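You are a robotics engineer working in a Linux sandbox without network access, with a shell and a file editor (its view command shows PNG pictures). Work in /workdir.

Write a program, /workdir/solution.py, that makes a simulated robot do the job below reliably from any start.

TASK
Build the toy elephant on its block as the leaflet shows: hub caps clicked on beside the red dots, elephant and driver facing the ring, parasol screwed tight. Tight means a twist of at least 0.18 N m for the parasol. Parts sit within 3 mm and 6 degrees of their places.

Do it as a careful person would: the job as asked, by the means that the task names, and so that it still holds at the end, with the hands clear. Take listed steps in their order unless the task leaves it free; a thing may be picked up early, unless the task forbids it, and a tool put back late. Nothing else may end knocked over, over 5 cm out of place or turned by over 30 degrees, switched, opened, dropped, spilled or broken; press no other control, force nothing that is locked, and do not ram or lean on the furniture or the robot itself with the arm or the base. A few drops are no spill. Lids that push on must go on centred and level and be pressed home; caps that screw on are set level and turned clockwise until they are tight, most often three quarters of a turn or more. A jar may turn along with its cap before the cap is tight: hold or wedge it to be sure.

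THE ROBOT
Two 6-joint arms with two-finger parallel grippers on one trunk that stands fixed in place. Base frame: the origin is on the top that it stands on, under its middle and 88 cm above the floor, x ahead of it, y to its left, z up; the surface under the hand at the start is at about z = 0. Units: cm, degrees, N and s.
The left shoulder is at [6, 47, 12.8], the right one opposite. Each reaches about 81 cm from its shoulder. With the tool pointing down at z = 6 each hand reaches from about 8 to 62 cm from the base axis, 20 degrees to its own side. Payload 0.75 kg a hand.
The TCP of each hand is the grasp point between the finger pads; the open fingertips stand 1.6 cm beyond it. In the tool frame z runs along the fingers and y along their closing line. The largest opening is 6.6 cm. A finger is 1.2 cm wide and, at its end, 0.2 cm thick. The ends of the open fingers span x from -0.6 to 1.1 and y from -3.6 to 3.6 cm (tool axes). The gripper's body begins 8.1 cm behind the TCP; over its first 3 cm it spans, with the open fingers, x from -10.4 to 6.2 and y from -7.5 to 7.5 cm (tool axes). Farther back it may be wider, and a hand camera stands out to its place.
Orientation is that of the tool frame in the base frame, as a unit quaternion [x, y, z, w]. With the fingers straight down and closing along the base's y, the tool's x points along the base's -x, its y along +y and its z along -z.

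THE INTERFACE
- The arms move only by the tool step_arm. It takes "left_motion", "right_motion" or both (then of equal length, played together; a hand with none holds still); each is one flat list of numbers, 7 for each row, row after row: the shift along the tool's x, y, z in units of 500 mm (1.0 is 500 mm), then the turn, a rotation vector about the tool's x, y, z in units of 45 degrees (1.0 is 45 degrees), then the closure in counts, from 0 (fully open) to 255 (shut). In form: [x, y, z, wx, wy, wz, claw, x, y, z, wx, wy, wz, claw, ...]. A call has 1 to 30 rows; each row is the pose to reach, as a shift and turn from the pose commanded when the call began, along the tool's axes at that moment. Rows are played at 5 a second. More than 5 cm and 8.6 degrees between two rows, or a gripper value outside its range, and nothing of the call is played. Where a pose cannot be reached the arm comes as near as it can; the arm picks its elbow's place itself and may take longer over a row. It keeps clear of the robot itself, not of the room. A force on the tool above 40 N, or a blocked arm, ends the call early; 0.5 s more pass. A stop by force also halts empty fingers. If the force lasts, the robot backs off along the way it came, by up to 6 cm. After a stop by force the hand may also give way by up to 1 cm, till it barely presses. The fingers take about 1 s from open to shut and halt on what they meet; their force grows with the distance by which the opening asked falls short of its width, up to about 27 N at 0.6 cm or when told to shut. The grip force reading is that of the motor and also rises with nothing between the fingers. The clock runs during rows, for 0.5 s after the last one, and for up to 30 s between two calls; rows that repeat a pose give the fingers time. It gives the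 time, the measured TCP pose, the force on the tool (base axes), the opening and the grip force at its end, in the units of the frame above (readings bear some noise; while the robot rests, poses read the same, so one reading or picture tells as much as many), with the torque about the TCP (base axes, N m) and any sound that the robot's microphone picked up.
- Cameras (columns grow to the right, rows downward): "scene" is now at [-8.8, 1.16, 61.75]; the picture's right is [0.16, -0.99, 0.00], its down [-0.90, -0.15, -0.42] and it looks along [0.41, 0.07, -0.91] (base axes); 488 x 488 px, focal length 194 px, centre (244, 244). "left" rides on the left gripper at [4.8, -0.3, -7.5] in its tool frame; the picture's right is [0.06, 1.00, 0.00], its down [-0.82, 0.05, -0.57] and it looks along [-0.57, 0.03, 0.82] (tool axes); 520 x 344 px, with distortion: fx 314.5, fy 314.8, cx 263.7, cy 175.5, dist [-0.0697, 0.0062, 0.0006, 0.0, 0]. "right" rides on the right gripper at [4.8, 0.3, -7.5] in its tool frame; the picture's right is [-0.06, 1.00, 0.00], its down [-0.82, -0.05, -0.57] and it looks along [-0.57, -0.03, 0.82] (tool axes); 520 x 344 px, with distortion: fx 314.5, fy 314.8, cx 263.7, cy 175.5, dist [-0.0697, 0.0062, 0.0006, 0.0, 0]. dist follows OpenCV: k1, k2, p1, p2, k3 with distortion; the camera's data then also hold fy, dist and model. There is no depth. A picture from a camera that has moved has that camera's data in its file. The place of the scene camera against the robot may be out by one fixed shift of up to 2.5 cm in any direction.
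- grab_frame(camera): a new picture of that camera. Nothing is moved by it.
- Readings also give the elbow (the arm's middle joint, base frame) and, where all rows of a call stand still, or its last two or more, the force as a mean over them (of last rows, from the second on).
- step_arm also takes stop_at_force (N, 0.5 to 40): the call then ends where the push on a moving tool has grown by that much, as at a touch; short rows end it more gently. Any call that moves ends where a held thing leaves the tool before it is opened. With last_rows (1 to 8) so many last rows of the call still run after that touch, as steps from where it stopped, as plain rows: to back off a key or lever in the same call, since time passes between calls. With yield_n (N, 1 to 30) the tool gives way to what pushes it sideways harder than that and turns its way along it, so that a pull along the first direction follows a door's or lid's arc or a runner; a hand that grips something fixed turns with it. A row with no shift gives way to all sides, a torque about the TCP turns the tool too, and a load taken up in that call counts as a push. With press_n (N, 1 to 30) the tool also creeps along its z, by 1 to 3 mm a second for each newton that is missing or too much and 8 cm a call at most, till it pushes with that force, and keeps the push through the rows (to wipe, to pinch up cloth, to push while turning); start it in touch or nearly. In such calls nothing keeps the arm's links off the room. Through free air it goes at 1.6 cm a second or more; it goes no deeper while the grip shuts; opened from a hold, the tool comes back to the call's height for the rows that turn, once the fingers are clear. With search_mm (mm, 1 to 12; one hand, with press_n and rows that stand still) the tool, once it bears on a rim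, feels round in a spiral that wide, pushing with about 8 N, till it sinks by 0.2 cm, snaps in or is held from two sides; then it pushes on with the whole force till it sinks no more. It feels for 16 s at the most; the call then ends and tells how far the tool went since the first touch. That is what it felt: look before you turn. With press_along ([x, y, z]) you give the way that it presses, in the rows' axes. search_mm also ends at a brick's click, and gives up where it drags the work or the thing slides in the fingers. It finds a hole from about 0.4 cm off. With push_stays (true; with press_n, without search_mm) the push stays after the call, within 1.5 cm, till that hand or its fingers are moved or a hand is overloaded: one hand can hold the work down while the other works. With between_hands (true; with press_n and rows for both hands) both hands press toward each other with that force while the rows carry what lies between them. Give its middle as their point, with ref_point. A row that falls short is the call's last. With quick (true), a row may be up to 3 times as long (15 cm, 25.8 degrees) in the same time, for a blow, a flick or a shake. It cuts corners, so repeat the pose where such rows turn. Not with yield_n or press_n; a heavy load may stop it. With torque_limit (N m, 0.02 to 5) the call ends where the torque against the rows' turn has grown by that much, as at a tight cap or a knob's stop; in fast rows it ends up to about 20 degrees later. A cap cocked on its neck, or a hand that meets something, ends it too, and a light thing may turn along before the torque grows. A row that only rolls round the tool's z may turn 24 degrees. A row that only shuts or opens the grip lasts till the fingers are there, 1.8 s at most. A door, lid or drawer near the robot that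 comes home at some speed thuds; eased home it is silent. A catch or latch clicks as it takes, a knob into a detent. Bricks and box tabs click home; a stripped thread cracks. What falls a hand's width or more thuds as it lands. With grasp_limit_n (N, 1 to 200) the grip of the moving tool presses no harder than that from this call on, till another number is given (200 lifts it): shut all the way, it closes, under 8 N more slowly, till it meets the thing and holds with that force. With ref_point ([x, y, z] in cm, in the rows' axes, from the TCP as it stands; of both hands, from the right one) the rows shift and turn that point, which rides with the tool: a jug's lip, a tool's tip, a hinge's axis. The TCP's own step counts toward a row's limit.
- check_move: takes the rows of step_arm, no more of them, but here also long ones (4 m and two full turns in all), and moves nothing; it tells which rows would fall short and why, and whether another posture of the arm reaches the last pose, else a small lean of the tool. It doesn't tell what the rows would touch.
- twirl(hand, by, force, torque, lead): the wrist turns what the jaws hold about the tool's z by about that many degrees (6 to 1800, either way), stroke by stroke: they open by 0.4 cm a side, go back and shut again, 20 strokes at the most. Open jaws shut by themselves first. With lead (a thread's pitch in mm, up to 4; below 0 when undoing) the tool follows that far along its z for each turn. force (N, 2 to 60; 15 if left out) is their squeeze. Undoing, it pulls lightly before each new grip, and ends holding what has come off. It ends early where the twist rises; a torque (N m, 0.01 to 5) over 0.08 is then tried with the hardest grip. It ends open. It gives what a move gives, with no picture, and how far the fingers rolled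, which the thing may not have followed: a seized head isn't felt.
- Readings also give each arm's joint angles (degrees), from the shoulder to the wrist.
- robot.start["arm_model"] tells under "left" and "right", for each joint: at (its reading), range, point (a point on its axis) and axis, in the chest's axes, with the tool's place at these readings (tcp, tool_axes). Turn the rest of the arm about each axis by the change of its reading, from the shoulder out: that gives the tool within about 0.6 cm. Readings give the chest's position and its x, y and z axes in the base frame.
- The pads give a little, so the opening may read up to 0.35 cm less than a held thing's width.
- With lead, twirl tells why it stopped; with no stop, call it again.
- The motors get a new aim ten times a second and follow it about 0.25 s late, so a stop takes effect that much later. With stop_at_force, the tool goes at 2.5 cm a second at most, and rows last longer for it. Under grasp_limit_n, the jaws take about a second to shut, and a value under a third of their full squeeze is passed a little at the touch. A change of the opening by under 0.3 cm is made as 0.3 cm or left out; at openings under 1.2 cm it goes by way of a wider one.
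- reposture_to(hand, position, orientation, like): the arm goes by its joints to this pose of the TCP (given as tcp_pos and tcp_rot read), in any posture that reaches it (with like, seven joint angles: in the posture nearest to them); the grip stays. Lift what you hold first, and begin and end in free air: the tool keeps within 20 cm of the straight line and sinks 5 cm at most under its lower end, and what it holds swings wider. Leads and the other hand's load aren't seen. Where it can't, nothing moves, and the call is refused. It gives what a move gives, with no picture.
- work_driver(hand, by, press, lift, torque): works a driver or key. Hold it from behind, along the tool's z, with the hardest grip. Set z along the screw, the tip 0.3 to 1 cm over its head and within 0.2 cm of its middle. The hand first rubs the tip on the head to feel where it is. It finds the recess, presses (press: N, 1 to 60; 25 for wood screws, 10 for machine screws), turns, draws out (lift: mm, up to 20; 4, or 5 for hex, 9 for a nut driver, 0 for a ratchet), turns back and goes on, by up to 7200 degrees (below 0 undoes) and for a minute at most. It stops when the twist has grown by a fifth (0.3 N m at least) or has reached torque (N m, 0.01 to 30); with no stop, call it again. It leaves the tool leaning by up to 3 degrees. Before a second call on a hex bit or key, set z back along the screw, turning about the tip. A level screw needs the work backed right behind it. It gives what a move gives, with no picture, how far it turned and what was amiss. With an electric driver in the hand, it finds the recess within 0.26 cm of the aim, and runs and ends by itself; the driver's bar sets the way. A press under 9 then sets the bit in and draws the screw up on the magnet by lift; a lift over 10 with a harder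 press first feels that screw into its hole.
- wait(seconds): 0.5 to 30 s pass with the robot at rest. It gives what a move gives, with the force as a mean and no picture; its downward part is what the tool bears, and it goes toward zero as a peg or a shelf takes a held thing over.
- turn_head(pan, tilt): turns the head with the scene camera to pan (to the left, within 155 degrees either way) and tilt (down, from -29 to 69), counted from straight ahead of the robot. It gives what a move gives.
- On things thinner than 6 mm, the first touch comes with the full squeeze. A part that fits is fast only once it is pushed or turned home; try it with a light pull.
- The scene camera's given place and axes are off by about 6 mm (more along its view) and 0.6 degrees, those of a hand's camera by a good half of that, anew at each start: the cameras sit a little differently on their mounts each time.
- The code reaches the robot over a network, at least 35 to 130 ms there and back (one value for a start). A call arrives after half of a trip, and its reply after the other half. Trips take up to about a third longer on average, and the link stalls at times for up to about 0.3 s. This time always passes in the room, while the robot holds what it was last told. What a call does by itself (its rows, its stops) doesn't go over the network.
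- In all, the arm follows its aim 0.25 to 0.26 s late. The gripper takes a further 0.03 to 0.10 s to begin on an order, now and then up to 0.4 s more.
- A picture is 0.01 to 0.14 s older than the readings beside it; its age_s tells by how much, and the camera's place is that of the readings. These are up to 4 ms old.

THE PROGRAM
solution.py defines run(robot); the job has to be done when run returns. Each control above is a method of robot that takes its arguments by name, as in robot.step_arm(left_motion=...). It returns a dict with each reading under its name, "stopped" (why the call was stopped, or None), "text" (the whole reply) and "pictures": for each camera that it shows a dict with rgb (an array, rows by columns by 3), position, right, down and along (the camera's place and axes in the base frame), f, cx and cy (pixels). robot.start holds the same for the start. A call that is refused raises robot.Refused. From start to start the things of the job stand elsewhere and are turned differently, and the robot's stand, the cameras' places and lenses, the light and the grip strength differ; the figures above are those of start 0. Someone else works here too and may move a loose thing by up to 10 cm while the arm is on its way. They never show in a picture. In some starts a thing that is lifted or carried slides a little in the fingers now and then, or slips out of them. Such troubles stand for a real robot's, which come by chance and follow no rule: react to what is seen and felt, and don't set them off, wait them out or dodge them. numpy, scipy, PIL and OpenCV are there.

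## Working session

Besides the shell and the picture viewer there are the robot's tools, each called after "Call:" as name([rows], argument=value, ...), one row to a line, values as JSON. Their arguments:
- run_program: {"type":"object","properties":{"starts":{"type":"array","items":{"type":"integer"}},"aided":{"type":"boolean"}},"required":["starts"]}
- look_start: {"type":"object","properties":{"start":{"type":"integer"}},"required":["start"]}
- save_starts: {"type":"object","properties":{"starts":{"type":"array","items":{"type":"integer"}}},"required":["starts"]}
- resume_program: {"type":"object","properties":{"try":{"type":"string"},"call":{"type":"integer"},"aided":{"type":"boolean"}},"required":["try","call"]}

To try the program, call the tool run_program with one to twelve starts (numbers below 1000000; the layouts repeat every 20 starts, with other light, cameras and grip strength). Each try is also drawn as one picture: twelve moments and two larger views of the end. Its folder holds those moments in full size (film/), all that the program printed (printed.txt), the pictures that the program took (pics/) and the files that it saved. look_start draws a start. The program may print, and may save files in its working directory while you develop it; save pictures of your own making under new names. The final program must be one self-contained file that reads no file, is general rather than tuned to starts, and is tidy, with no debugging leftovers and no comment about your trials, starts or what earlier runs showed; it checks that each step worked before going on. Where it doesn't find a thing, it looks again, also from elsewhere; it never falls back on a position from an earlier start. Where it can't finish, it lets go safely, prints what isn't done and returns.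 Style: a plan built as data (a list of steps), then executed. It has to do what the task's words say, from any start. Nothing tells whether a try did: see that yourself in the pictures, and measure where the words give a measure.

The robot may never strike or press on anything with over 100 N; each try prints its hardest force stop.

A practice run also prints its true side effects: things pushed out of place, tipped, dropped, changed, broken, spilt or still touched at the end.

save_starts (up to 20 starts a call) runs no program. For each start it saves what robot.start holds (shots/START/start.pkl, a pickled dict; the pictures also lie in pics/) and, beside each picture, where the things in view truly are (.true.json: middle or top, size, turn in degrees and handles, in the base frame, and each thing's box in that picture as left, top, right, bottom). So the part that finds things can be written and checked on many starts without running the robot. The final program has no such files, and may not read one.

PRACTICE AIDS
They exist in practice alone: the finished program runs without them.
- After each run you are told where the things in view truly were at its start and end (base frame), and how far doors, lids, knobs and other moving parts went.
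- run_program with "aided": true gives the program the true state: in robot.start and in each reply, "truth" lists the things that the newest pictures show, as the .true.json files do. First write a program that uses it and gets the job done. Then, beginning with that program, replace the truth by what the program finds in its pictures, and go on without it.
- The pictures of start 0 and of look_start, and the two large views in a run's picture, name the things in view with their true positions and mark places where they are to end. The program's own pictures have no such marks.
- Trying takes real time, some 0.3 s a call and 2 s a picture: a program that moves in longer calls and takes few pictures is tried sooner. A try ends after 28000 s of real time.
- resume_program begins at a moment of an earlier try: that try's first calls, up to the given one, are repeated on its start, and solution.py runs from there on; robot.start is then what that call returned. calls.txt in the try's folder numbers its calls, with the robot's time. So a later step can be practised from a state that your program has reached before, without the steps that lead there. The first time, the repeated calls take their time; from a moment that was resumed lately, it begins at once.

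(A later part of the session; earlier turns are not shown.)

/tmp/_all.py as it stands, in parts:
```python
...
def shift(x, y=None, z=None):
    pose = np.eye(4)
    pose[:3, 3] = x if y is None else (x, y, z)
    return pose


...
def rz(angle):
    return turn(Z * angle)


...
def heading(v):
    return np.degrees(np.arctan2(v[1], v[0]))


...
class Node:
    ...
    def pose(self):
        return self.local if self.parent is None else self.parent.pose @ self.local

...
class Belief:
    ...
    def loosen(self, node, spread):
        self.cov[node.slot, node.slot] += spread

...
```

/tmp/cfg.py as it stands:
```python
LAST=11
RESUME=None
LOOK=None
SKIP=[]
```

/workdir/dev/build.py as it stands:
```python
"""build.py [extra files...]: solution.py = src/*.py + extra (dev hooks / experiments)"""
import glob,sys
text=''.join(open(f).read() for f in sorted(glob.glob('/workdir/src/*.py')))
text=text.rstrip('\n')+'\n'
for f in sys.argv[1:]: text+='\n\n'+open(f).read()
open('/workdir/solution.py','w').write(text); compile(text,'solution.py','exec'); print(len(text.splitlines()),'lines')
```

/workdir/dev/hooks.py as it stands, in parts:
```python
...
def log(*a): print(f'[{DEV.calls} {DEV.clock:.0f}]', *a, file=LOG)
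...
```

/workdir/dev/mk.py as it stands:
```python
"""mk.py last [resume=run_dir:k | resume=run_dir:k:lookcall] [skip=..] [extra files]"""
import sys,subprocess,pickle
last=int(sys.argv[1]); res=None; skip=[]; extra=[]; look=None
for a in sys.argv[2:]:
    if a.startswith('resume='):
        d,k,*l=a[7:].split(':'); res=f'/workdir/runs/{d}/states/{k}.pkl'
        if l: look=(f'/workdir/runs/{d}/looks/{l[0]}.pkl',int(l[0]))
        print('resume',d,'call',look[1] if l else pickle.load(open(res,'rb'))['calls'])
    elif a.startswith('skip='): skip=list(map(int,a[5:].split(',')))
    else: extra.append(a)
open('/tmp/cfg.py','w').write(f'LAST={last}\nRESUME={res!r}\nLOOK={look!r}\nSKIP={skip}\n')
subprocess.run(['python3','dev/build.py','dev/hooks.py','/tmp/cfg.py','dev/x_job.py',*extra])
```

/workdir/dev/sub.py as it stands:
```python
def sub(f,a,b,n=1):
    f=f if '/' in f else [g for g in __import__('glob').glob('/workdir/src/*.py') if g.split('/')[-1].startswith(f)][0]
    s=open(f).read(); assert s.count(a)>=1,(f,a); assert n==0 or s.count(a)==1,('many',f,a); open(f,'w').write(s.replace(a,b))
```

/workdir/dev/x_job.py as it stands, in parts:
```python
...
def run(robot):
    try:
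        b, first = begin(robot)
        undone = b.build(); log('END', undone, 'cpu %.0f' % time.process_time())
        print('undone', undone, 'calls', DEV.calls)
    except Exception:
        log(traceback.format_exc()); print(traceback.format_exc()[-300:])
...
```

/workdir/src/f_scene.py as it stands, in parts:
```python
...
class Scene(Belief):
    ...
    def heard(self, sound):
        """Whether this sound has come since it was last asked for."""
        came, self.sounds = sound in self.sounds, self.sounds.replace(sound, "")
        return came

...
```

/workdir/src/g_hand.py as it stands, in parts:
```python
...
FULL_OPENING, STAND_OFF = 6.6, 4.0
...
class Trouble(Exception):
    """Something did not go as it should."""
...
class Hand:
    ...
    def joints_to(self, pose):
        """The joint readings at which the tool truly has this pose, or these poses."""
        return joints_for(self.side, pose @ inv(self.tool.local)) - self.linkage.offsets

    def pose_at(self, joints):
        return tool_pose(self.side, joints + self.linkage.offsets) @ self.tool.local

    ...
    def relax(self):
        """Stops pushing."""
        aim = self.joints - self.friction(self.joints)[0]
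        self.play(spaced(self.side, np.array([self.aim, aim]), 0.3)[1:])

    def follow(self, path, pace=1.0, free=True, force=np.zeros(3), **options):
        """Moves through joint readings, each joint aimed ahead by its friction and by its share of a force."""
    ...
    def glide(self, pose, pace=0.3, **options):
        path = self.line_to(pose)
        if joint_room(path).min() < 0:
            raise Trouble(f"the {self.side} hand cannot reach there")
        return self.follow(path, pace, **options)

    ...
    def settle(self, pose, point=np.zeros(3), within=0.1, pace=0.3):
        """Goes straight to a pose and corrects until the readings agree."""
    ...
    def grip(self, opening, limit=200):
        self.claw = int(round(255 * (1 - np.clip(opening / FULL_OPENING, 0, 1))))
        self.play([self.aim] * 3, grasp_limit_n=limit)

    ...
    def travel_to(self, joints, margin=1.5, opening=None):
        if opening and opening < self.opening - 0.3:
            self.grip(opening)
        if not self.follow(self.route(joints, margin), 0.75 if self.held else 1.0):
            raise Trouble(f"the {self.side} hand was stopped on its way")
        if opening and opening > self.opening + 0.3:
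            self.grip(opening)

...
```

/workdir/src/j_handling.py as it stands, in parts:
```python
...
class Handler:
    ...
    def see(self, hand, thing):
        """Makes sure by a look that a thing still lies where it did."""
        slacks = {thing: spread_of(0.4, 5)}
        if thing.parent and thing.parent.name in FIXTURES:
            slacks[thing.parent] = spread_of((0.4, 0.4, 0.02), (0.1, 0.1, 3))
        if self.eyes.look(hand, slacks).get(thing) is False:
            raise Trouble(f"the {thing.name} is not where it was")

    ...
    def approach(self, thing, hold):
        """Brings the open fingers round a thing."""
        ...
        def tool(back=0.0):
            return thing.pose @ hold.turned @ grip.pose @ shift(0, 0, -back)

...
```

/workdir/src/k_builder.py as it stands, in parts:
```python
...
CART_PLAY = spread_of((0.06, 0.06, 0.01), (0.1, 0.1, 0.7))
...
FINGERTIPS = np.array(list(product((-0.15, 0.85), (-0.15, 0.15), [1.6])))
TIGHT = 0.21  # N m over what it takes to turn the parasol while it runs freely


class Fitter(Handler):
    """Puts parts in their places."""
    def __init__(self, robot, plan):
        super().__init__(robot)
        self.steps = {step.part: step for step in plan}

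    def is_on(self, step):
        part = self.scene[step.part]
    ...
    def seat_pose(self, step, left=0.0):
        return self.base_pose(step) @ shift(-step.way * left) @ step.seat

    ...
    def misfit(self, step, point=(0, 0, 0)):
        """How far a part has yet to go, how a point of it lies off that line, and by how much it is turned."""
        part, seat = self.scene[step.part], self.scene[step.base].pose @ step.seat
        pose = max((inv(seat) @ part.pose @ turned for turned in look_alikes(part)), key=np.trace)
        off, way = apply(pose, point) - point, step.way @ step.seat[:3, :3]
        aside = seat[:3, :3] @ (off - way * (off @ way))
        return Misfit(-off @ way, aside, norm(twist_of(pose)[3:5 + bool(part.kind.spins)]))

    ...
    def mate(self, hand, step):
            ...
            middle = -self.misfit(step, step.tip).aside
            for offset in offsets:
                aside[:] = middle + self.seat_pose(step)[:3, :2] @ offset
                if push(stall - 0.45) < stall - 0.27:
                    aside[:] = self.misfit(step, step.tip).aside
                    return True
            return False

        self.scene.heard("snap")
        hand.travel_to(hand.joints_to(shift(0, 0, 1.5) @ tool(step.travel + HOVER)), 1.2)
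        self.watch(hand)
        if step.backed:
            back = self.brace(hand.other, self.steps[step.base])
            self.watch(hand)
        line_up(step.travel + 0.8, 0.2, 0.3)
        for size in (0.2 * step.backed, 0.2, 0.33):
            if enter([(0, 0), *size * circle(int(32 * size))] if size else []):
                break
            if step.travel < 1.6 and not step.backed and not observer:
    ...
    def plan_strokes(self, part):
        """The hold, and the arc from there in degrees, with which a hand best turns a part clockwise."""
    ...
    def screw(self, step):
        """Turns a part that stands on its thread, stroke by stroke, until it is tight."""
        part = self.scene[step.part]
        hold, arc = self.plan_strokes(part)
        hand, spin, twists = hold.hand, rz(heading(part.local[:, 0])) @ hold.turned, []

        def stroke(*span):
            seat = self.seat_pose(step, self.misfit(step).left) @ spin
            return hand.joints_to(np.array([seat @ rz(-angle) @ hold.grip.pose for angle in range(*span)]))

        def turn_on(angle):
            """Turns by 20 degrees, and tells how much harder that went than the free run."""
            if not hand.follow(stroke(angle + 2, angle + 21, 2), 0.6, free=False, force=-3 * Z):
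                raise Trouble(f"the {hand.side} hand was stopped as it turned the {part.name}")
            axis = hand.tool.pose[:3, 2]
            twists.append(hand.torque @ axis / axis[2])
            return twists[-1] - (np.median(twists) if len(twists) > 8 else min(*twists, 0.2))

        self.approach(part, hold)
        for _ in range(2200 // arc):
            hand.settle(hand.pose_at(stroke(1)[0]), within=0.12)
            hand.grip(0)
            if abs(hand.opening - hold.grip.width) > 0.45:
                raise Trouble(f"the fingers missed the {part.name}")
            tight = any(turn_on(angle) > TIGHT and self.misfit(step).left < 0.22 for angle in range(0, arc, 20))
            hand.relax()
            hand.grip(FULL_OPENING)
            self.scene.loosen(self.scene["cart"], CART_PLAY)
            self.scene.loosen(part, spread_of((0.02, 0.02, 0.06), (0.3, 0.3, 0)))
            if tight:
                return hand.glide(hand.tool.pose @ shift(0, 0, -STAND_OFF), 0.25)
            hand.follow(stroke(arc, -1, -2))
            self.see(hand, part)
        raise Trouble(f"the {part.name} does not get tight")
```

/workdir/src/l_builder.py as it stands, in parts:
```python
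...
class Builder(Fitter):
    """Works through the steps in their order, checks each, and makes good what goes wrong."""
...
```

```bash
cd /workdir && cat > dev/x_tw.py <<'E'
def _screw(self, step):
    part = self.scene[step.part]
    hold, arc = self.plan_strokes(part)
    hand, spin = hold.hand, rz(heading(part.local[:, 0])) @ hold.turned
    def stroke(*span):
        seat = self.seat_pose(step, self.misfit(step).left) @ spin
        return hand.joints_to(np.array([seat @ rz(-angle) @ hold.grip.pose for angle in range(*span)]))
    self.approach(part, hold)
    for _ in range(2):
        hand.settle(hand.pose_at(stroke(1)[0]), within=0.12)
        hand.grip(0)
        for angle in range(0, arc, 10):
            hand.follow(stroke(angle + 2, angle + 11, 2), 0.6, free=False, force=-3 * Z)
            if angle % 30 == 20:
                self.scene.loosen(self.scene["cart"], CART_PLAY * 9)
                self.robot.grab_frame(camera=hand.side)
        hand.relax()
        hand.grip(FULL_OPENING)
        self.scene.loosen(self.scene["cart"], CART_PLAY * 9)
        hand.follow(stroke(arc, -1, -2))
        self.see(hand, part)
        log('HEADINGS', *('%s %.1f' % (n, heading(self.scene[n].pose[:, 0])) for n in ('block', 'cart', 'elephant', 'seat', 'parasol')))
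    hand.glide(hand.tool.pose @ shift(0, 0, -STAND_OFF), 0.25)
Fitter.screw = _screw
Builder.look_over = lambda self: True
E
python3 dev/mk.py 11 resume=037_start39:10:719 dev/x_tw.py; grep -n "^7[12]" runs/037_start39/calls.txt | head -20; cat src/j_handling.py
```

```text
2454 lines
resume 037_start39 call 719
71:71 147.5 s step_arm
72:72 147.7 s grab_frame
710:710 1408.9 s step_arm
711:711 1411.6 s step_arm
712:712 1414.4 s step_arm
713:713 1417.1 s step_arm
714:714 1419.8 s step_arm
715:715 1422.4 s step_arm
716:716 1423.9 s step_arm
717:717 1425.5 s step_arm
718:718 1430.8 s step_arm
719:719 1431.0 s grab_frame
720:720 1433.4 s step_arm
721:721 1435.0 s step_arm
722:722 1437.7 s step_arm
723:723 1440.4 s step_arm
724:724 1443.1 s step_arm
725:725 1445.8 s step_arm
726:726 1448.4 s step_arm
727:727 1449.8 s step_arm
# ---------------------------------------------------------------- taking things up and putting them down

SLIDE = spread_of(0.3, 6)
CREEP = spread_of(0.015, 0.15)
FIXTURES = ("rest", "rack", "holder")
LIFT = 4 * Z


def lane_solids():
    """The space beside the cart through which the axles, wheels and caps come."""
    return [box((-8.5, -11, -3.6), (8.5, 16, 0))]


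class Handler:
    """Moves things about on the table."""

    def __init__(self, robot):
        self.scene = Scene()
        self.hands = [Hand(robot, self.scene, side) for side in SIDES]
        self.eyes = Eyes(robot, self.scene)

    def costs_at(self, thing, pose, way=LIFT, gap=PICK_GAP, but=()):
        return {hand: grip_costs(hand, thing, pose, way, gap, but) for hand in self.hands}

    def see(self, hand, thing):
        """Makes sure by a look that a thing still lies where it did."""
        slacks = {thing: spread_of(0.4, 5)}
        if thing.parent and thing.parent.name in FIXTURES:
            slacks[thing.parent] = spread_of((0.4, 0.4, 0.02), (0.1, 0.1, 3))
        if self.eyes.look(hand, slacks).get(thing) is False:
            raise Trouble(f"the {thing.name} is not where it was")

    def watch(self, hand, observer=None):
        """Measures the held thing and all round it."""
        thing = hand.held
        if not hand.holds():
            raise Trouble(f"the {thing.name} has left the fingers")
        pads = apply(inv(thing.local), (0.3, 0, 1))
        self.scene.loosen(thing, spread_about(pads, CREEP))
        for viewer in filter(None, (hand, observer)):
            self.eyes.look(viewer, {thing: spread_about(pads, SLIDE)})
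        thing.last_seen = thing.pose

    def approach(self, thing, hold):
        """Brings the open fingers round a thing."""
        hand, grip = hold.hand, hold.grip
        if hold.cost == np.inf:
            raise Trouble(f"no hand finds a grip on the {thing.name}")

        def tool(back=0.0):
            return thing.pose @ hold.turned @ grip.pose @ shift(0, 0, -back)

        hand.other.park()
        hand.travel_to(hand.joints_to(tool(STAND_OFF)), opening=hand.widest_opening(tool(2.2), grip.width, PICK_GAP, [thing]))
        self.see(hand, thing)
        hand.settle(tool(2.2), within=0.3)
        self.see(hand, thing)
        hand.grip(hand.widest_opening(tool(), grip.width, PICK_GAP, [thing]))
        hand.settle(tool(), within=0.2, pace=0.2)
        self.see(hand, thing)
        hand.settle(tool(), within=0.13, pace=0.2)

    def grasp(self, thing, hold):
        scene, hand, grip = self.scene, hold.hand, hold.grip
        self.approach(thing, hold)
        hand.grip(0)
        if abs(hand.opening - grip.width) > 0.45:
            raise Trouble(f"the fingers missed the {thing.name}")
        scene.attach(thing, hand.tool)
        hand.held, hand.width, thing.last_seen = thing, hand.opening, thing.pose
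        middle, across = apply(hold.turned, grip.middle), thing.local[1, :3]
        scene.loosen(thing, spread_about(middle, spread_of(0.1, 2.5)))
        scene.constrain(hand.tool, thing, np.r_[across, np.radians(np.cross(middle, across))],
                        -apply(thing.local, middle)[1], 0.05)
        return hand

    def pick(self, thing, hold):
        hand = self.grasp(thing, hold)
        hand.glide(shift(LIFT) @ hand.tool.pose, 0.25)
        self.watch(hand)
        return hand

    def let_go(self, hand, base=None):
        """Opens the fingers and backs off; from then on the thing rides on this base."""
        hand.relax()
        opening = hand.widest_opening(hand.tool.pose, hand.opening, 0.4, [])
        self.scene.attach(hand.held, base)
        hand.held = None
        hand.grip(opening)
        hand.glide(hand.tool.pose @ shift(0, 0, -STAND_OFF), 0.25)

    def best_turn(self, hand, pose, way):
        """Of the held thing's look-alike turns, the one with which it best comes to a pose."""
        thing = hand.held
        costs = hold_costs(hand, pose @ look_alikes(thing) @ inv(thing.local), hand.opening, way, [], least=-0.05)
        if costs.min() == np.inf:
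            raise Trouble(f"the {hand.side} hand cannot bring the {thing.name} there in this grip")
        return look_alikes(thing)[costs.argmin()]

    def put_down(self, hand, pose):
        thing = hand.held
        pose = pose @ self.best_turn(hand, pose, LIFT)
        hand.travel_to(hand.joints_to(shift(0, 0, 3) @ pose @ inv(thing.local)))
        self.watch(hand)
        hand.settle(shift(0, 0, 0.6) @ pose @ inv(thing.local), within=0.2)
        hand.glide(shift(0, 0, -0.15) @ pose @ inv(thing.local), 0.1, free=False)
        self.let_go(hand)
        pose = shift(0, 0, -apply(thing.pose, thing.shape.vertices)[:, 2].min()) @ thing.pose
        self.scene.reset(thing, None, pose, thing.on_table(pose, 0.5, 6) + spread_of(0.05, 2))
        self.see(hand, thing)

    def free_poses(self, thing, up):
        """Poses for a thing on the table, out of the way and with room round them, the most promising first."""
        spins = thing.kind.spins if abs(up[2]) == 1 else 1
        yaws = np.arange(0, 360 / spins, 30) if spins else [0]
        places = np.array(list(product(np.arange(6, 50, 3.0), np.arange(-39, 40, 3.0), [0])))
        bodies = self.scene.obstacles(self.scene.family(thing)) + [(shape_of(lane_solids), self.scene["cart"].pose)]
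        field = room_among(bodies, places + 2 * Z, 0, 20)
        field[apply(inv(self.scene["leaflet"].pose), places)[:, 0] > -10] = 0
        reaches = np.array([norm(places - shoulder * (1, 1, 0), axis=1) for shoulder in SHOULDER.values()])
        worth = np.minimum(field - thing.shape.radius, 5) - 0.4 * np.maximum(reaches - 50, 0).max(0) \
            - 0.5 * np.maximum(28 - reaches, 0).max(0)
        taken, balls = [], shape_balls(thing.shape)
        for room, k in product((1.8, 1.0), np.argsort(-worth)):
            if field[k] > 3 and all(norm(places[k] - place) > 6 for place in taken):
                poses = [shift(places[k]) @ rz(yaw) @ thing.resting(up) for yaw in yaws]
                poses = [pose for pose in poses if room_among(bodies, apply(pose, balls[:, :3]), 0, 3).min() > room]
                if poses:
                    taken.append(places[k])
                    yield poses

    def set_aside(self, hand):
        """Puts the held thing down at the first free place to which the hand can bring it."""
        thing = hand.held
        for up, drop in product([*thing.kind.ups, thing.pose[2, :3]], (0, 0.4, 1.0)):
            for pose in chain(*islice(self.free_poses(thing, up), 8)):
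                tools = shift(0, 0, drop) @ pose @ look_alikes(thing) @ inv(thing.local)
                if hold_costs(hand, tools, hand.opening + PICK_GAP, LIFT, []).min() < 12:
                    return self.put_down(hand, shift(0, 0, drop) @ pose)
        raise Trouble(f"there is no place to put the {thing.name} down")

    def plan_relay(self, thing, pick_costs, place_costs):
        """Where to put a thing down so that it can be taken anew: the cost, the first hold, and the pose."""
        best = (np.inf, None, None)
        for rank, up in enumerate(thing.kind.ups):
            for count, poses in enumerate(islice(self.free_poses(thing, up), 14)):
                for pose in poses:
                    costs = self.costs_at(thing, pose)
                    first = best_hold(thing, pick_costs, costs)
                    option = (first.cost + best_hold(thing, costs, place_costs).cost + 2 * rank, first, pose)
                    best = min(best, option, key=lambda option: option[0])
                if best[0] < 2 + count + 2 * rank:
                    return best
        return best

    def relay(self, thing, place_costs, unless=np.inf):
        """Puts a thing down where it can be taken in a good grip, unless that costs too much."""
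        cost, hold, pose = self.plan_relay(thing, self.costs_at(thing, thing.pose), place_costs)
        if cost == unless == np.inf:
            raise Trouble(f"no hand finds a way to move the {thing.name}")
        if cost < unless:
            self.put_down(self.pick(thing, hold), pose)

    def slide_aside(self, fixture, middles, radii):
        """Slides a fixture just clear of these balls, and never far from where it was found."""
        family = self.scene.family(fixture)
        others = self.scene.obstacles(family)
        own = np.vstack([apply(member.pose, shape_balls(member.shape)[:, :3]) for member in family])
        for length, way in product((1.5, 2.2, 2.9, 3.6, 4.2), np.c_[circle(16), np.zeros(16)]):
            move = shift(length * way - fixture.slid)
            if room_among([(member.shape, move @ member.pose) for member in family], middles, radii, 1).min() > 0.7 \
                    and room_among(others, apply(move, own), 0, 1).min() > 0.7:
                hold = best_hold(fixture, self.costs_at(fixture, fixture.pose, move[:3, 3], but=family))
                if hold.cost < np.inf:
                    hand, fixture.slid = self.grasp(fixture, hold), length * way
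                    hand.glide(move @ hand.tool.pose, 0.15, free=False)
                    self.let_go(hand)
                    self.scene.loosen(fixture, spread_of((0.2, 0.2, 0.1), (1, 1, 2)))
                    return self.see(hand, fixture)
        raise Trouble(f"the {fixture.name} cannot be slid out of the way")
```

Call:
resume_program(try="037_start39", call=719)

```text
start 39: the program ran to its end; ended at 1470 s after 19 calls; force stops 1, the hardest at 40 N; side effects: te parasol is still touched; picture: runs/038_start39/film.png
truly, at the start (base frame, cm): wheeled axle middle [7.1, 15.3, 3.0], turned 96.0 degrees; spoked wheel middle [7.4, -12.7, 3.0], turned 17.0 degrees; wheeled axle middle [13.9, 16.0, 3.0], turned 96.0 degrees; spoked wheel middle [13.9, -10.8, 3.0], turned 17.0 degrees; brass elephant middle [35.8, 17.3, 5.0], turned 24.0 degrees; red saddle middle [35.0, 35.3, 1.7], turned -180.0 degrees; round seat middle [16.9, 29.3, 1.0], turned 15.0 degrees; elephant driver middle [39.3, -1.8, 2.0], turned 47.0 degrees; red hub cap middle [9.2, -18.7, 3.0], turned 17.0 degrees; red hub cap middle [15.7, -16.7, 3.0], turned 17.0 degrees; parasol middle [19.8, -33.7, 2.4], turned 158.0 degrees; toy cart middle [26.8, -2.0, 4.7], turned -90.0 degrees; toy elephant leaflet middle [54.8, -3.4, 13.3], turned -89.0 degrees; parasol block middle [36.6, -27.0, 1.0], turned -90.0 degrees; wheel rack middle [11.6, -14.6, 1.2], turned -73.0 degrees; axle rest middle [10.5, 15.8, 1.6], turned -84.0 degrees
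truly, at the end (base frame, cm): wheeled axle middle [23.3, -2.5, 4.3], turned 1.0 degrees; wheeled axle middle [32.1, -2.4, 4.3], turned 1.0 degrees; spoked wheel middle [23.3, -5.9, 4.2], turned 1.0 degrees; brass elephant middle [25.5, -2.1, 10.0], turned -90.0 degrees; red saddle middle [28.1, -2.1, 12.0], turned 90.0 degrees; round seat middle [28.1, -2.0, 14.8], turned 160.0 degrees; elephant driver middle [22.8, -2.1, 16.1], turned -90.0 degrees; parasol middle [28.1, -2.1, 17.9], turned -87.0 degrees; toy cart middle [26.8, -2.1, 4.7], turned -89.0 degrees; toy elephant leaflet middle [54.8, -3.4, 13.3], turned -89.0 degrees; wheel rack middle [11.6, -14.8, 1.2], turned -73.0 degrees; axle rest middle [11.0, 16.0, 1.6], turned -84.0 degrees; parasol block middle [36.6, -27.0, 1.0], turned -90.0 degrees
ution.py", line 2336, in g
    r = f(self, *a, **k)
  File "solution.py", line 2205, in carry_out
    self.screw(step)
    ~~~~~~~~~~^^^^^^
  File "solution.py", line 2445, in _screw
    self.robot.grab_frame(camera=hand.side)
    ^^^^^^^^^^
AttributeError: 'Builder' object has no attribute 'robot'
```

```bash
cd /workdir && sed -i 's/self.robot.grab_frame/hand.robot.grab_frame/' dev/x_tw.py && python3 dev/mk.py 11 resume=037_start39:10:719 dev/x_tw.py; grep -E "TWIST|grip" runs/038_start39/log.txt | cut -c1-170
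```

```text
2454 lines
resume 037_start39 call 719
[729 1453] grip right 6.60 -> 6.61 0.0
[735 1464] grip right 0.00 -> 4.61 32.9
[736 1466] move right rows/pace 0.6 err [-0.11  0.08  0.04] at [27.74 -1.77 20.38] F [ 8.4 18.1  8.8] op 4.61 TWIST 0.10 Mz 0.11
[737 1468] move right rows/pace 0.6 err [-0.13  0.04  0.04] at [27.74 -1.81 20.37] F [ 9.6 19.2  7.5] op 4.61 TWIST 0.09 Mz 0.09
[738 1470] move right rows/pace 0.6 err [-0.06  0.04  0.03] at [27.83 -1.82 20.36] F [ 7.3 17.4  6.9] op 4.61 TWIST 0.05 Mz 0.04
```

Call:
resume_program(try="037_start39", call=719)

```text
start 39: the program ran to its end; ended at 1540 s after 56 calls; force stops 0; side effects: none; picture: runs/039_start39/film.png
truly, at the start (base frame, cm): wheeled axle middle [7.1, 15.3, 3.0], turned 96.0 degrees; spoked wheel middle [7.4, -12.7, 3.0], turned 17.0 degrees; wheeled axle middle [13.9, 16.0, 3.0], turned 96.0 degrees; spoked wheel middle [13.9, -10.8, 3.0], turned 17.0 degrees; brass elephant middle [35.8, 17.3, 5.0], turned 24.0 degrees; red saddle middle [35.0, 35.3, 1.7], turned -180.0 degrees; round seat middle [16.9, 29.3, 1.0], turned 15.0 degrees; elephant driver middle [39.3, -1.8, 2.0], turned 47.0 degrees; red hub cap middle [9.2, -18.7, 3.0], turned 17.0 degrees; red hub cap middle [15.7, -16.7, 3.0], turned 17.0 degrees; parasol middle [19.8, -33.7, 2.4], turned 158.0 degrees; toy cart middle [26.8, -2.0, 4.7], turned -90.0 degrees; toy elephant leaflet middle [54.8, -3.4, 13.3], turned -89.0 degrees; parasol block middle [36.6, -27.0, 1.0], turned -90.0 degrees; wheel rack middle [11.6, -14.6, 1.2], turned -73.0 degrees; axle rest middle [10.5, 15.8, 1.6], turned -84.0 degrees
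truly, at the end (base frame, cm): wheeled axle middle [23.2, -2.2, 4.3], turned -4.0 degrees; spoked wheel middle [31.8, -6.0, 4.2], turned 176.0 degrees; wheeled axle middle [32.0, -2.6, 4.3], turned -4.0 degrees; spoked wheel middle [23.0, -5.5, 4.2], turned -6.0 degrees; brass elephant middle [25.5, -1.8, 10.0], turned -95.0 degrees; red saddle middle [28.0, -2.1, 12.0], turned 78.0 degrees; round seat middle [28.0, -2.0, 14.7], turned 144.0 degrees; elephant driver middle [22.7, -1.6, 16.1], turned -95.0 degrees; red hub cap middle [22.9, -6.8, 4.3], turned -3.0 degrees; parasol middle [28.0, -2.0, 17.9], turned 108.0 degrees; parasol block middle [36.6, -27.0, 1.0], turned -90.0 degrees
undone [] calls 775
```

```bash
cd /workdir && grep -E "TWIST|grip|HEAD|REPLY|TROUBLE" runs/039_start39/log.txt | cut -c1-170
```

```text
[729 1453] grip right 6.60 -> 6.61 0.1
[736 1466] grip right 0.00 -> 4.61 33.4
[737 1468] move right rows/pace 0.6 err [-0.05 -0.04  0.05] at [27.8  -1.9  20.38] F [10.1 17.7  9.2] op 4.61 TWIST 0.02 Mz 0.1
[738 1470] move right rows/pace 0.6 err [-0.04 -0.01  0.05] at [27.84 -1.87 20.38] F [ 8.7 17.   8. ] op 4.61 TWIST 0.05 Mz 0.07
[739 1472] move right rows/pace 0.6 err [-0.05  0.01  0.05] at [27.85 -1.86 20.38] F [ 8.  16.5  8.1] op 4.61 TWIST 0.11 Mz 0.11
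[741 1474] move right rows/pace 0.6 err [-0.04  0.04  0.05] at [27.89 -1.84 20.38] F [ -4.3 -11.5   0.5] op 4.61 TWIST 0.09 Mz 0.07
[742 1476] move right rows/pace 0.6 err [-0.06  0.1   0.03] at [27.88 -1.8  20.36] F [-1.6 -6.1  3.2] op 4.61 TWIST 0.12 Mz 0.11
[743 1478] move right rows/pace 0.6 err [-0.06  0.02  0.03] at [27.9  -1.89 20.36] F [ -7.8 -16.5  -0.1] op 4.61 TWIST 0.06 Mz 0.09
[745 1480] move right rows/pace 0.6 err [-0.07  0.06  0.02] at [27.9  -1.87 20.35] F [ -6.9 -16.4  -0.2] op 4.61 TWIST 0.11 Mz 0.16
[746 1483] move right rows/pace 0.6 err [-0.13  0.1   0.01] at [27.86 -1.86 20.34] F [ 3.6  9.5 15.7] op 4.61 TWIST 0.14 Mz 0.09
[747 1485] move right rows/pace 0.6 err [-0.12  0.12  0.  ] at [27.87 -1.86 20.33] F [ -5.7 -18.6  -1. ] op 4.61 TWIST 0.10 Mz 0.19
[749 1487] move right rows/pace 0.6 err [-0.13  0.15  0.  ] at [27.87 -1.85 20.33] F [ -2.8 -10.2   3. ] op 4.61 TWIST 0.15 Mz 0.17
[751 1490] grip right 6.60 -> 6.61 0.1
[753 1495] HEADINGS block -0.3 cart -0.3 elephant -0.8 seat 139.1 parasol -100.6
[755 1500] grip right 0.00 -> 4.66 32.8
[756 1502] move right rows/pace 0.6 err [-0.03  0.04 -0.03] at [27.8  -1.78 20.28] F [10.4 18.6  7.8] op 4.66 TWIST 0.13 Mz 0.19
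[757 1504] move right rows/pace 0.6 err [-0.05  0.02 -0.03] at [27.81 -1.8  20.28] F [4.1 8.5 0. ] op 4.66 TWIST 0.16 Mz 0.18
[758 1506] move right rows/pace 0.6 err [-0.03  0.07 -0.04] at [27.85 -1.76 20.28] F [10.7 16.9  8.2] op 4.66 TWIST 0.22 Mz 0.25
[760 1508] move right rows/pace 0.6 err [-0.03 -0.09 -0.05] at [27.87 -1.93 20.26] F [ 6.9 11.1  2.5] op 4.66 TWIST 0.25 Mz 0.24
[761 1510] move right rows/pace 0.6 err [ 0.   -0.02 -0.06] at [27.93 -1.87 20.25] F [ -7.9 -17.4  -1.2] op 4.66 TWIST 0.27 Mz 0.29
[762 1512] move right rows/pace 0.6 err [-0.04  0.08 -0.04] at [27.9  -1.79 20.27] F [ -6.2 -16.3   0.5] op 4.66 TWIST 0.35 Mz 0.37
[764 1515] move right rows/pace 0.6 err [-0.05  0.14 -0.05] at [27.9  -1.76 20.27] F [ -2.3 -11.2  -0.3] op 4.66 TWIST 0.43 Mz 0.45
[765 1517] move right rows/pace 0.6 err [-0.07  0.16 -0.05] at [27.9  -1.75 20.26] F [ -5.2 -17.3   0.7] op 4.66 TWIST 0.42 Mz 0.5
[766 1519] move right rows/pace 0.6 err [-0.09  0.18 -0.05] at [27.88 -1.76 20.26] F [ -3.5 -11.2   0.8] op 4.66 TWIST 0.49 Mz 0.56
[768 1522] move right rows/pace 0.6 err [-0.06  0.12 -0.06] at [27.91 -1.84 20.25] F [ -2.7 -10.6   1.4] op 4.64 TWIST 0.68 Mz 0.67
[770 1525] grip right 6.60 -> 6.61 0.0
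[772 1530] HEADINGS block -0.3 cart -3.9 elephant -4.3 seat 135.5 parasol -104.0
```

```bash
cd /workdir && cat dev/sub.py && python3 - <<'E'
exec(open('/workdir/dev/sub.py').read())
sub('k_', '''TIGHT = 0.21  # N m over what it takes to turn the parasol while it runs freely
''', '''# The parasol's thread is at least this long, in degrees. Twists are in N m over that of its free run.
THREAD = 1400
SNUG, TIGHT, BINDING = 0.09, 0.3, 0.5
''')
sub('k_', '''        self.steps = {step.part: step for step in plan}
''', '''        self.steps = {step.part: step for step in plan}
        self.screwed = 0
''')
sub('k_', '''        def turn_on(angle):
            """Turns by 20 degrees, and tells how much harder that went than the free run."""
            if not hand.follow(stroke(angle + 2, angle + 21, 2), 0.6, free=False, force=-3 * Z):
                raise Trouble(f"the {hand.side} hand was stopped as it turned the {part.name}")
            axis = hand.tool.pose[:3, 2]
            twists.append(hand.torque @ axis / axis[2])
            return twists[-1] - (np.median(twists) if len(twists) > 8 else min(*twists, 0.2))
''', '''        def turn_on():
            """Turns through one stroke, in short steps as the end nears; tells whether the part got tight."""
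            angle, twist = 0, 0.0
            while angle < arc:
                end = min(angle + (8 if self.screwed > THREAD or twist > SNUG else 20), arc)
                if not hand.follow(stroke(angle + 2, end + 1, 2), 0.6, free=False, force=-3 * Z):
                    raise Trouble(f"the {hand.side} hand was stopped as it turned the {part.name}")
                axis, self.screwed, angle = hand.tool.pose[:3, 2], self.screwed + end - angle, end
                twists.append(hand.torque @ axis / axis[2])
                twist = twists[-1] - np.median(twists)
                if twist > (TIGHT if self.screwed > THREAD else BINDING):
                    return True
            return False
''')
sub('k_', '''            tight = any(turn_on(angle) > TIGHT and self.misfit(step).left < 0.22 for angle in range(0, arc, 20))
''', '''            tight = turn_on()
''')
sub('k_', '''        hand, spin, twists = hold.hand, rz(heading(part.local[:, 0])) @ hold.turned, []
''', '''        hand, spin, twists = hold.hand, rz(heading(part.local[:, 0])) @ hold.turned, [0.05] * 8
''')
sub('k_', '''        self.scene.heard("snap")
        hand.travel_to(''', '''        self.scene.heard("snap")
        self.screwed = 0
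        hand.travel_to(''')
E
cat > dev/x_tw2.py <<'E'
_ob = begin
def begin(robot):
    b, k = _ob(robot); b.screwed = SCREWED
    return b, k
Builder.look_over = lambda self: True
E
echo "SCREWED=1400" > /tmp/s.py
python3 dev/mk.py 11 resume=037_start39:10:719 /tmp/s.py dev/x_tw2.py
```

```text
def sub(f,a,b,n=1):
    f=f if '/' in f else [g for g in __import__('glob').glob('/workdir/src/*.py') if g.split('/')[-1].startswith(f)][0]
    s=open(f).read(); assert s.count(a)>=1,(f,a); assert n==0 or s.count(a)==1,('many',f,a); open(f,'w').write(s.replace(a,b))
2447 lines
resume 037_start39 call 719
```

Call:
resume_program(try="037_start39", call=719)

```text
start 39: the program ran to its end; ended at 1539 s after 51 calls; force stops 0; side effects: none; picture: runs/040_start39/film.png
truly, at the start (base frame, cm): wheeled axle middle [7.1, 15.3, 3.0], turned 96.0 degrees; spoked wheel middle [7.4, -12.7, 3.0], turned 17.0 degrees; wheeled axle middle [13.9, 16.0, 3.0], turned 96.0 degrees; spoked wheel middle [13.9, -10.8, 3.0], turned 17.0 degrees; brass elephant middle [35.8, 17.3, 5.0], turned 24.0 degrees; red saddle middle [35.0, 35.3, 1.7], turned -180.0 degrees; round seat middle [16.9, 29.3, 1.0], turned 15.0 degrees; elephant driver middle [39.3, -1.8, 2.0], turned 47.0 degrees; red hub cap middle [9.2, -18.7, 3.0], turned 17.0 degrees; red hub cap middle [15.7, -16.7, 3.0], turned 17.0 degrees; parasol middle [19.8, -33.7, 2.4], turned 158.0 degrees; toy cart middle [26.8, -2.0, 4.7], turned -90.0 degrees; toy elephant leaflet middle [54.8, -3.4, 13.3], turned -89.0 degrees; parasol block middle [36.6, -27.0, 1.0], turned -90.0 degrees; wheel rack middle [11.6, -14.6, 1.2], turned -73.0 degrees; axle rest middle [10.5, 15.8, 1.6], turned -84.0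 degrees
truly, at the end (base frame, cm): wheeled axle middle [23.3, -2.3, 4.3], turned -2.0 degrees; spoked wheel middle [31.9, -5.9, 4.2], turned 178.0 degrees; wheeled axle middle [32.1, -2.6, 4.3], turned -2.0 degrees; spoked wheel middle [23.1, -5.6, 4.2], turned -2.0 degrees; brass elephant middle [25.6, -1.9, 10.0], turned -93.0 degrees; red saddle middle [28.1, -2.1, 12.0], turned 81.0 degrees; round seat middle [28.2, -2.1, 14.7], turned 148.0 degrees; elephant driver middle [22.8, -1.8, 16.1], turned -94.0 degrees; red hub cap middle [23.1, -6.9, 4.3], turned -2.0 degrees; parasol middle [28.1, -2.1, 17.9], turned 133.0 degrees; parasol block middle [36.6, -27.0, 1.0], turned -90.0 degrees
undone [] calls 770
```

```bash
cd /workdir && grep -E "TWIST|grip|HEAD|REPLY|TROUBLE" runs/040_start39/log.txt | cut -c1-170; grep -n "def saddle_solids" -A22 src/c_models.py; grep -n "def elephant_solids" -A32 src/c_models.py; grep -n "def seat_solids" -A10 src/c_models.py;  grep -n "def parasol_solids" -A10 src/c_models.py
```

```text
[729 1453] grip right 6.60 -> 6.61 0.1
[736 1466] grip right 0.00 -> 4.61 33.2
[737 1469] move right rows/pace 0.6 err [-0.05 -0.03  0.03] at [27.82 -1.88 20.36] F [ 9.4 17.1  7.4] op 4.61 TWIST 0.07 Mz 0.1
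[738 1471] move right rows/pace 0.6 err [-0.01  0.03  0.03] at [27.88 -1.83 20.37] F [ 6.2 12.9  3.6] op 4.61 TWIST 0.05 Mz 0.07
[739 1473] move right rows/pace 0.6 err [-0.05  0.05  0.02] at [27.86 -1.81 20.35] F [ 7.5 17.1  8.5] op 4.61 TWIST 0.04 Mz 0.05
[740 1475] move right rows/pace 0.6 err [-0.05  0.07  0.01] at [27.87 -1.81 20.34] F [-1.3 -1.5  8.1] op 4.61 TWIST 0.14 Mz 0.12
[741 1477] move right rows/pace 0.6 err [-0.04  0.09  0.03] at [27.91 -1.8  20.36] F [ -8.  -17.3  -0.5] op 4.61 TWIST 0.07 Mz 0.08
[742 1479] move right rows/pace 0.6 err [-0.09  0.03 -0.  ] at [27.86 -1.87 20.33] F [ -6.4 -16.3  -0.3] op 4.61 TWIST 0.09 Mz 0.12
[743 1481] move right rows/pace 0.6 err [-0.12  0.09 -0.01] at [27.85 -1.83 20.32] F [ -7. -17.   0.] op 4.61 TWIST 0.13 Mz 0.17
[744 1483] move right rows/pace 0.6 err [-0.16  0.09 -0.02] at [27.82 -1.85 20.31] F [ -6.  -16.8  -0.1] op 4.61 TWIST 0.06 Mz 0.15
[745 1486] move right rows/pace 0.6 err [-0.14  0.12 -0.03] at [27.84 -1.83 20.3 ] F [-1.5 -3.5  7.5] op 4.61 TWIST 0.12 Mz 0.12
[746 1488] move right rows/pace 0.6 err [-0.13  0.19 -0.03] at [27.86 -1.78 20.3 ] F [ -8.  -17.4  -0.7] op 4.61 TWIST 0.11 Mz 0.16
[747 1490] move right rows/pace 0.6 err [-0.15  0.08 -0.03] at [27.84 -1.91 20.29] F [ -5.  -13.4   0. ] op 4.61 TWIST 0.20 Mz 0.27
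[749 1493] grip right 6.60 -> 6.61 0.1
[756 1508] grip right 0.00 -> 4.66 32.4
[757 1510] move right rows/pace 0.6 err [-0.08  0.04 -0.16] at [27.77 -1.8  20.15] F [11.4 19.2  5.8] op 4.66 TWIST 0.16 Mz 0.18
[758 1513] move right rows/pace 0.6 err [-0.06  0.04 -0.16] at [27.81 -1.8  20.15] F [ 6.4 11.7  0.5] op 4.66 TWIST 0.22 Mz 0.22
[759 1515] move right rows/pace 0.6 err [-0.06  0.03 -0.16] at [27.83 -1.82 20.15] F [ 2.1  4.8 -3.8] op 4.66 TWIST 0.23 Mz 0.21
[760 1517] move right rows/pace 0.6 err [-0.08 -0.02 -0.17] at [27.83 -1.88 20.14] F [10.1 19.3  6.6] op 4.66 TWIST 0.19 Mz 0.2
[761 1519] move right rows/pace 0.6 err [-0.05  0.02 -0.19] at [27.87 -1.85 20.12] F [ -7.6 -16.7   0.3] op 4.66 TWIST 0.26 Mz 0.24
[762 1521] move right rows/pace 0.6 err [-0.13 -0.07 -0.15] at [27.81 -1.94 20.16] F [ 0.7  1.7 -2.6] op 4.66 TWIST 0.26 Mz 0.27
[763 1523] move right rows/pace 0.6 err [-0.02  0.03 -0.19] at [27.93 -1.86 20.12] F [ -6.4 -15.2   0.1] op 4.66 TWIST 0.27 Mz 0.31
[764 1525] move right rows/pace 0.6 err [-0.07  0.04 -0.18] at [27.9  -1.86 20.13] F [ -6.8 -16.9   0.4] op 4.66 TWIST 0.35 Mz 0.41
[765 1527] move right rows/pace 0.6 err [-0.07  0.05 -0.18] at [27.9  -1.87 20.13] F [ -4.8 -16.   -0.2] op 4.66 TWIST 0.41 Mz 0.48
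[767 1530] grip right 6.60 -> 6.57 0.0
102:def saddle_solids():
103-    """From the lower end of its hole; the flaps hang down on either side of x."""
104-    half = np.array([(2.8, -2.93, 2.6, -2.93), (2.8, -1.04, 2.6, -1.15), (1.39, 0.23, 1.3, 0)])
105-    rings = [[(-2.0, v, w), (2.0, v, w), (2.0, y, z), (-2.0, y, z)]
106-             for y, z, v, w in np.vstack([half, half[::-1] * (-1, 1, -1, 1)])]
107-    return [loft(rings, RED), spot(0.34, shift(0, 0, 0.23), HOLE),
108-            *(box((-2.0, 2.6 * side, -3.2), (2.0, 2.8 * side, -2.93), weight=0.5) for side in (1, -1))]
109-
110-
111-def seat_solids():
112-    """From the middle of its underside."""
113-    return [lathe([(0.34, 0), (1.3, 0), (1.85, 0.32), (1.88, 1.7), (2.07, 1.77), (2.09, 1.97), (1.69, 1.97),
114-                   (1.68, 0.35), (0.34, 0.35)], sides=36, closed=True)]
115-
116-
117-def driver_solids():
118-    """From the middle of its underside; it faces along -x."""
119-    return [lathe([(0.83, 0), (0.83, 0.9)]),
120-            lathe([(0.82, 0.9), (0.61, 1.26), (0.59, 1.5), (0.75, 2.12), (0.72, 2.31), (0.52, 2.57), (0.3, 2.72)],
121-                  colour=GREEN),
122-            egg((0.52, 0.52, 0.54), shift(0, 0, 3.1), 16),
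123-            egg((0.7, 0.7, 0.4), shift(0, 0, 3.55), colour=WHITE),
124-            hose([(-0.55, -0.68, 0.44), (-1.15, -0.66, 0.48), (-1.28, -0.33, 0.45), (-1.28, 0.33, 0.45),
80:def elephant_solids():
81-    """From the soles' level under the post; x points to the tail."""
82-    solids = [egg((2.06, 2.47, 4.27), shift(0.02, 0, 5.49) @ ry(90), 32),
83-              egg((1.7, 1.76, 1.85), shift(-5.03, 0, 6.54) @ ry(90)),
84-              lathe([(1.14, 7.4), (1.14, 7.83)]), lathe([(0.27, 7.83), (0.27, 9.35)], sides=12),
85-              lathe([(0.87, 7.9), (0.87, 8.4)], shift(-4.83, 0, 0)),
86-              box((-4.83 - 0.25, -0.25, 8.4), (-4.83 + 0.25, 0.25, 9.08)),
87-              hose([(-6.11, 0, 6.42), (-7.45, 0, 5.37), (-7.59, 0, 4.02), (-7.74, 0, 2.59), (-8.45, 0, 2.12),
88-                    (-9.08, 0, 2.35), (-9.44, 0, 3.21)], (1.04, 0.78, 0.62, 0.49, 0.38, 0.34, 0.31), weight=0.5),
89-              hose([(4.15, 0, 6.15), (4.85, 0, 5.2), (4.81, 0, 2.85)], (0.16, 0.17, 0.22), weight=0.3)]
90-    for side in (1, -1):
91-        solids += [egg((1.64, 1.18, 0.2), shift(-3.92, 2.16 * side, 6.32) @ rz(32.0 * side) @ ry(90) @ rx(90),
92-                       weight=0.5),
93-                   hose([(-6.09, 0.94 * side, 5.52), (-6.88, 1.23 * side, 4.77), (-7.81, 1.31 * side, 4.63)],
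94-                        (0.24, 0.19, 0.08), colour=WHITE, weight=0.3)]
95-        for x in (-2.5, 2.5):
96-            solids += [lathe([(0.87, 0), (0.87, 0.46), (0.78, 0.72), (0.83, 0.9), (0.72, 1.24), (0.82, 2.94),
97-                              (1.03, 4.65)], shift(x, 1.35 * side, 0), 16),
98-                       lathe([(0.24, -0.5), (0.29, -0.41), (0.29, 0)], shift(x, 1.35 * side, 0), 12)]
99-    return solids
100-
101-
102-def saddle_solids():
103-    """From the lower end of its hole; the flaps hang down on either side of x."""
104-    half = np.array([(2.8, -2.93, 2.6, -2.93), (2.8, -1.04, 2.6, -1.15), (1.39, 0.23, 1.3, 0)])
105-    rings = [[(-2.0, v, w), (2.0, v, w), (2.0, y, z), (-2.0, y, z)]
106-             for y, z, v, w in np.vstack([half, half[::-1] * (-1, 1, -1, 1)])]
107-    return [loft(rings, RED), spot(0.34, shift(0, 0, 0.23), HOLE),
108-            *(box((-2.0, 2.6 * side, -3.2), (2.0, 2.8 * side, -2.93), weight=0.5) for side in (1, -1))]
109-
110-
111-def seat_solids():
112-    """From the middle of its underside."""
111:def seat_solids():
112-    """From the middle of its underside."""
113-    return [lathe([(0.34, 0), (1.3, 0), (1.85, 0.32), (1.88, 1.7), (2.07, 1.77), (2.09, 1.97), (1.69, 1.97),
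114-                   (1.68, 0.35), (0.34, 0.35)], sides=36, closed=True)]
115-
116-
117-def driver_solids():
118-    """From the middle of its underside; it faces along -x."""
119-    return [lathe([(0.83, 0), (0.83, 0.9)]),
120-            lathe([(0.82, 0.9), (0.61, 1.26), (0.59, 1.5), (0.75, 2.12), (0.72, 2.31), (0.52, 2.57), (0.3, 2.72)],
121-                  colour=GREEN),
130:def parasol_solids():
131-    """From the mouth of its sleeve."""
132-    return [lathe([(0.6, 0), (0.6, 1.37), (0.3, 1.78), (0.3, 4.78)], sides=16),
133-            lathe([(2.4, 4.78), (2.4, 5.62)], sides=36),
134-            lathe([(2.4, 5.62), (1.99, 6.05), (1.33, 6.49), (0.31, 6.76)], sides=36, colour=GREEN),
135-            lathe([(0.24, 6.76), (0.3, 7.25), (0.05, 7.85)], sides=12, weight=0.3)]
136-
137-
138-def hand_solids():
139-    """The gripper's rail, motor and cameras, in the tool's frame."""
140-    return [box((-2.5, -7.5, -10.2), (2.5, 7.5, -7.2), colour=BLACK),
```

```bash
cd /workdir && for d in runs/031* runs/034* runs/037*; do if grep -q "DONE parasol" $d/log.txt; then echo "$(basename $d) $(grep -E 'DONE (saddle|seat|parasol)' $d/log.txt | sed 's/.*DONE//' | tr '\n' ' ') || $(grep -E 'INSPECT (saddle|seat|parasol)' $d/log.txt | tail -3 | sed 's/.*INSPECT//; s/True//' | tr '\n' ' ') $(grep TWIST $d/log.txt | wc -l)"; fi; done; cat dev/show.py | head -30
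```

```text
031_start45  saddle [0.06 0.12 0.62]  seat [0.11 0.1  0.53]  parasol [-0.    0.1   0.64]  ||  saddle  [0.05 0.1  0.33]  seat  [0.05 0.2  0.97]  parasol  [0.07 0.13 0.26]  78
031_start46  saddle [0.04 0.11 1.21]  seat [0.08 0.14 0.54]  parasol [0.15 0.18 0.75]  ||  saddle  [0.05 0.1  0.63]  seat  [0.06 0.17 0.81]  parasol  [0.09 0.17 0.3 ]  74
031_start47  saddle [0.02 0.07 0.54]  seat [0.12 0.11 0.74]  parasol [0.01 0.15 0.62]  ||  saddle  [0.04 0.06 0.65]  seat  [0.03 0.05 0.47]  parasol  [0.09 0.15 0.4 ]  74
031_start51  saddle [0.04 0.14 1.35]  seat [0.15 0.13 1.  ]  parasol [0.1  0.11 1.62]  ||  saddle  [0.02 0.12 1.65]  seat  [0.05 0.11 1.18]  parasol  [0.06 0.13 1.06]  74
034_start29  saddle [0.05 0.24 0.59]  seat [0.08 0.12 0.61]  parasol [0.05 0.13 0.36]  ||  saddle  [0.03 0.23 1.  ]  seat  [0.03 0.15 0.36]  parasol  [0.08 0.15 0.26]  74
034_start30  saddle [0.03 0.1  0.41]  seat [0.16 0.12 0.48]  parasol [0.08 0.14 0.53]  ||  saddle  [0.02 0.1  0.56]  seat  [0.04 0.08 0.46]  parasol  [0.04 0.18 0.26]  63
034_start34  saddle [0.07 0.08 0.66]  seat [0.15 0.08 0.63]  parasol [0.07 0.16 0.33]  ||  saddle  [0.04 0.1  0.47]  seat  [0.05 0.1  0.44]  parasol  [-0.01  0.17  0.44]  75
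034_start35  saddle [0.06 0.12 0.52]  seat [0.17 0.17 0.4 ]  parasol [0.15 0.15 0.47]  ||  saddle  [0.05 0.12 0.8 ]  seat  [0.05 0.14 0.49]  parasol  [0.17 0.17 0.27]  60
034_start36  saddle [0.04 0.1  0.48]  seat [0.15 0.13 0.33]  parasol [0.08 0.15 0.35]  ||  saddle  [0.03 0.09 0.58]  seat  [0.06 0.11 0.24]  parasol  [0.09 0.16 0.13]  74
034_start37  saddle [0.04 0.15 0.62]  seat [0.19 0.21 0.34]  parasol [0.11 0.19 0.59]  ||  saddle  [0.02 0.14 0.74]  seat  [0.04 0.22 0.47]  parasol  [0.08 0.18 0.3 ]  74
037_start20  saddle [0.03 0.1  0.77]  seat [0.05 0.07 0.67]  parasol [0.05 0.19 1.39]  ||  saddle  [0.03 0.09 0.56]  seat  [0.05 0.03 0.19]  parasol  [0.09 0.17 0.51]  74
037_start24  saddle [0.06 0.08 0.44]  seat [0.12 0.07 0.39]  parasol [0.07 0.15 0.53]  ||  saddle  [0.03 0.1  0.6 ]  seat  [0.04 0.13 0.37]  parasol  [0.07 0.16 0.28]  75
037_start27  saddle [0.01 0.11 0.49]  seat [0.12 0.12 0.32]  parasol [0.03 0.16 0.63]  ||  saddle  [0.02 0.09 0.66]  seat  [0.02 0.05 0.41]  parasol  [0.06 0.14 0.12]  74
037_start28  saddle [0.03 0.18 2.24]  seat [0.16 0.05 1.48]  parasol [0.01 0.19 1.57]  ||  saddle  [0.04 0.18 1.3 ]  seat  [0.02 0.09 0.49]  parasol  [0.02 0.2  0.59]  77
037_start32  saddle [-0.05  0.13  0.28]  seat [0.1  0.12 0.51]  parasol [0.1  0.14 0.27]  ||  saddle  [0.02 0.11 0.54]  seat  [0.03 0.13 0.9 ]  parasol  [0.08 0.15 0.11]  74
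037_start33  saddle [0.1  0.1  0.29]  seat [0.12 0.12 0.61]  parasol [0.12 0.17 0.7 ]  ||  saddle  [0.03 0.11 0.52]  seat  [0.05 0.14 0.52]  parasol  [0.08 0.18 0.17]  75
037_start38  saddle [0.02 0.09 0.46]  seat [0.11 0.03 0.43]  parasol [0.07 0.19 1.43]  ||  saddle  [0.03 0.1  0.83]  seat  [0.06 0.07 0.35]  parasol  [0.07 0.15 0.57]  74
037_start39  saddle [0.03 0.13 0.31]  seat [0.1  0.18 0.27]  parasol [0.08 0.11 1.11]  ||  saddle  [0.03 0.15 0.45]  seat  [0.04 0.16 0.85]  parasol  [0.08 0.12 0.64]  78
"""show.py run call[,call..] [things] : the looks with the fitted models drawn over them"""
exec(open('/workdir/dev/replay.py').read())
run=sys.argv[1]; calls=sys.argv[2].split(','); names=sys.argv[3].replace('_',' ').split(',') if len(sys.argv)>3 and sys.argv[3]!='-' else None
scale=int(sys.argv[4]) if len(sys.argv)>4 else 2
crop=tuple(map(int,sys.argv[5].split(','))) if len(sys.argv)>5 else None
ims=[]
for c in calls:
    sc,L,R,eyes,cam,p,d=load(f'/workdir/runs/{run}/looks/{c}.pkl','after')
    view=inv(cam.pose)
    allb=sc.bodies(cam)
    if names==['none']: bodies=[]; 
    elif names: bodies=[b for n in names for b in allb if (n=='fingers' and b[0] is sc.hands[d['side']].fingers and np.allclose(b[1],view@sc.hands[d['side']].tool.pose)) or (n!='fingers' and b[0] is sc[n].shape and np.allclose(b[1],view@sc[n].pose))]
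    else: bodies=allb
    im=overlay(p,bodies,scale,crop,[b for b in allb if all(b is not x for x in bodies)]) if bodies else Image.fromarray(p.rgb).resize((p.width*scale,p.height*scale),Image.BICUBIC).rotate(180)
    ImageDraw.Draw(im).text((4,4),c,fill=(255,255,0)); ims.append(im)
cols=max(1,min(len(ims),2100//ims[0].width)); rows=-(-len(ims)//cols)
S=Image.new('RGB',(cols*ims[0].width,rows*ims[0].height))
for k,im in enumerate(ims): S.paste(im,(k%cols*ims[0].width,k//cols*ims[0].height))
S.save('/tmp/a.png')
```

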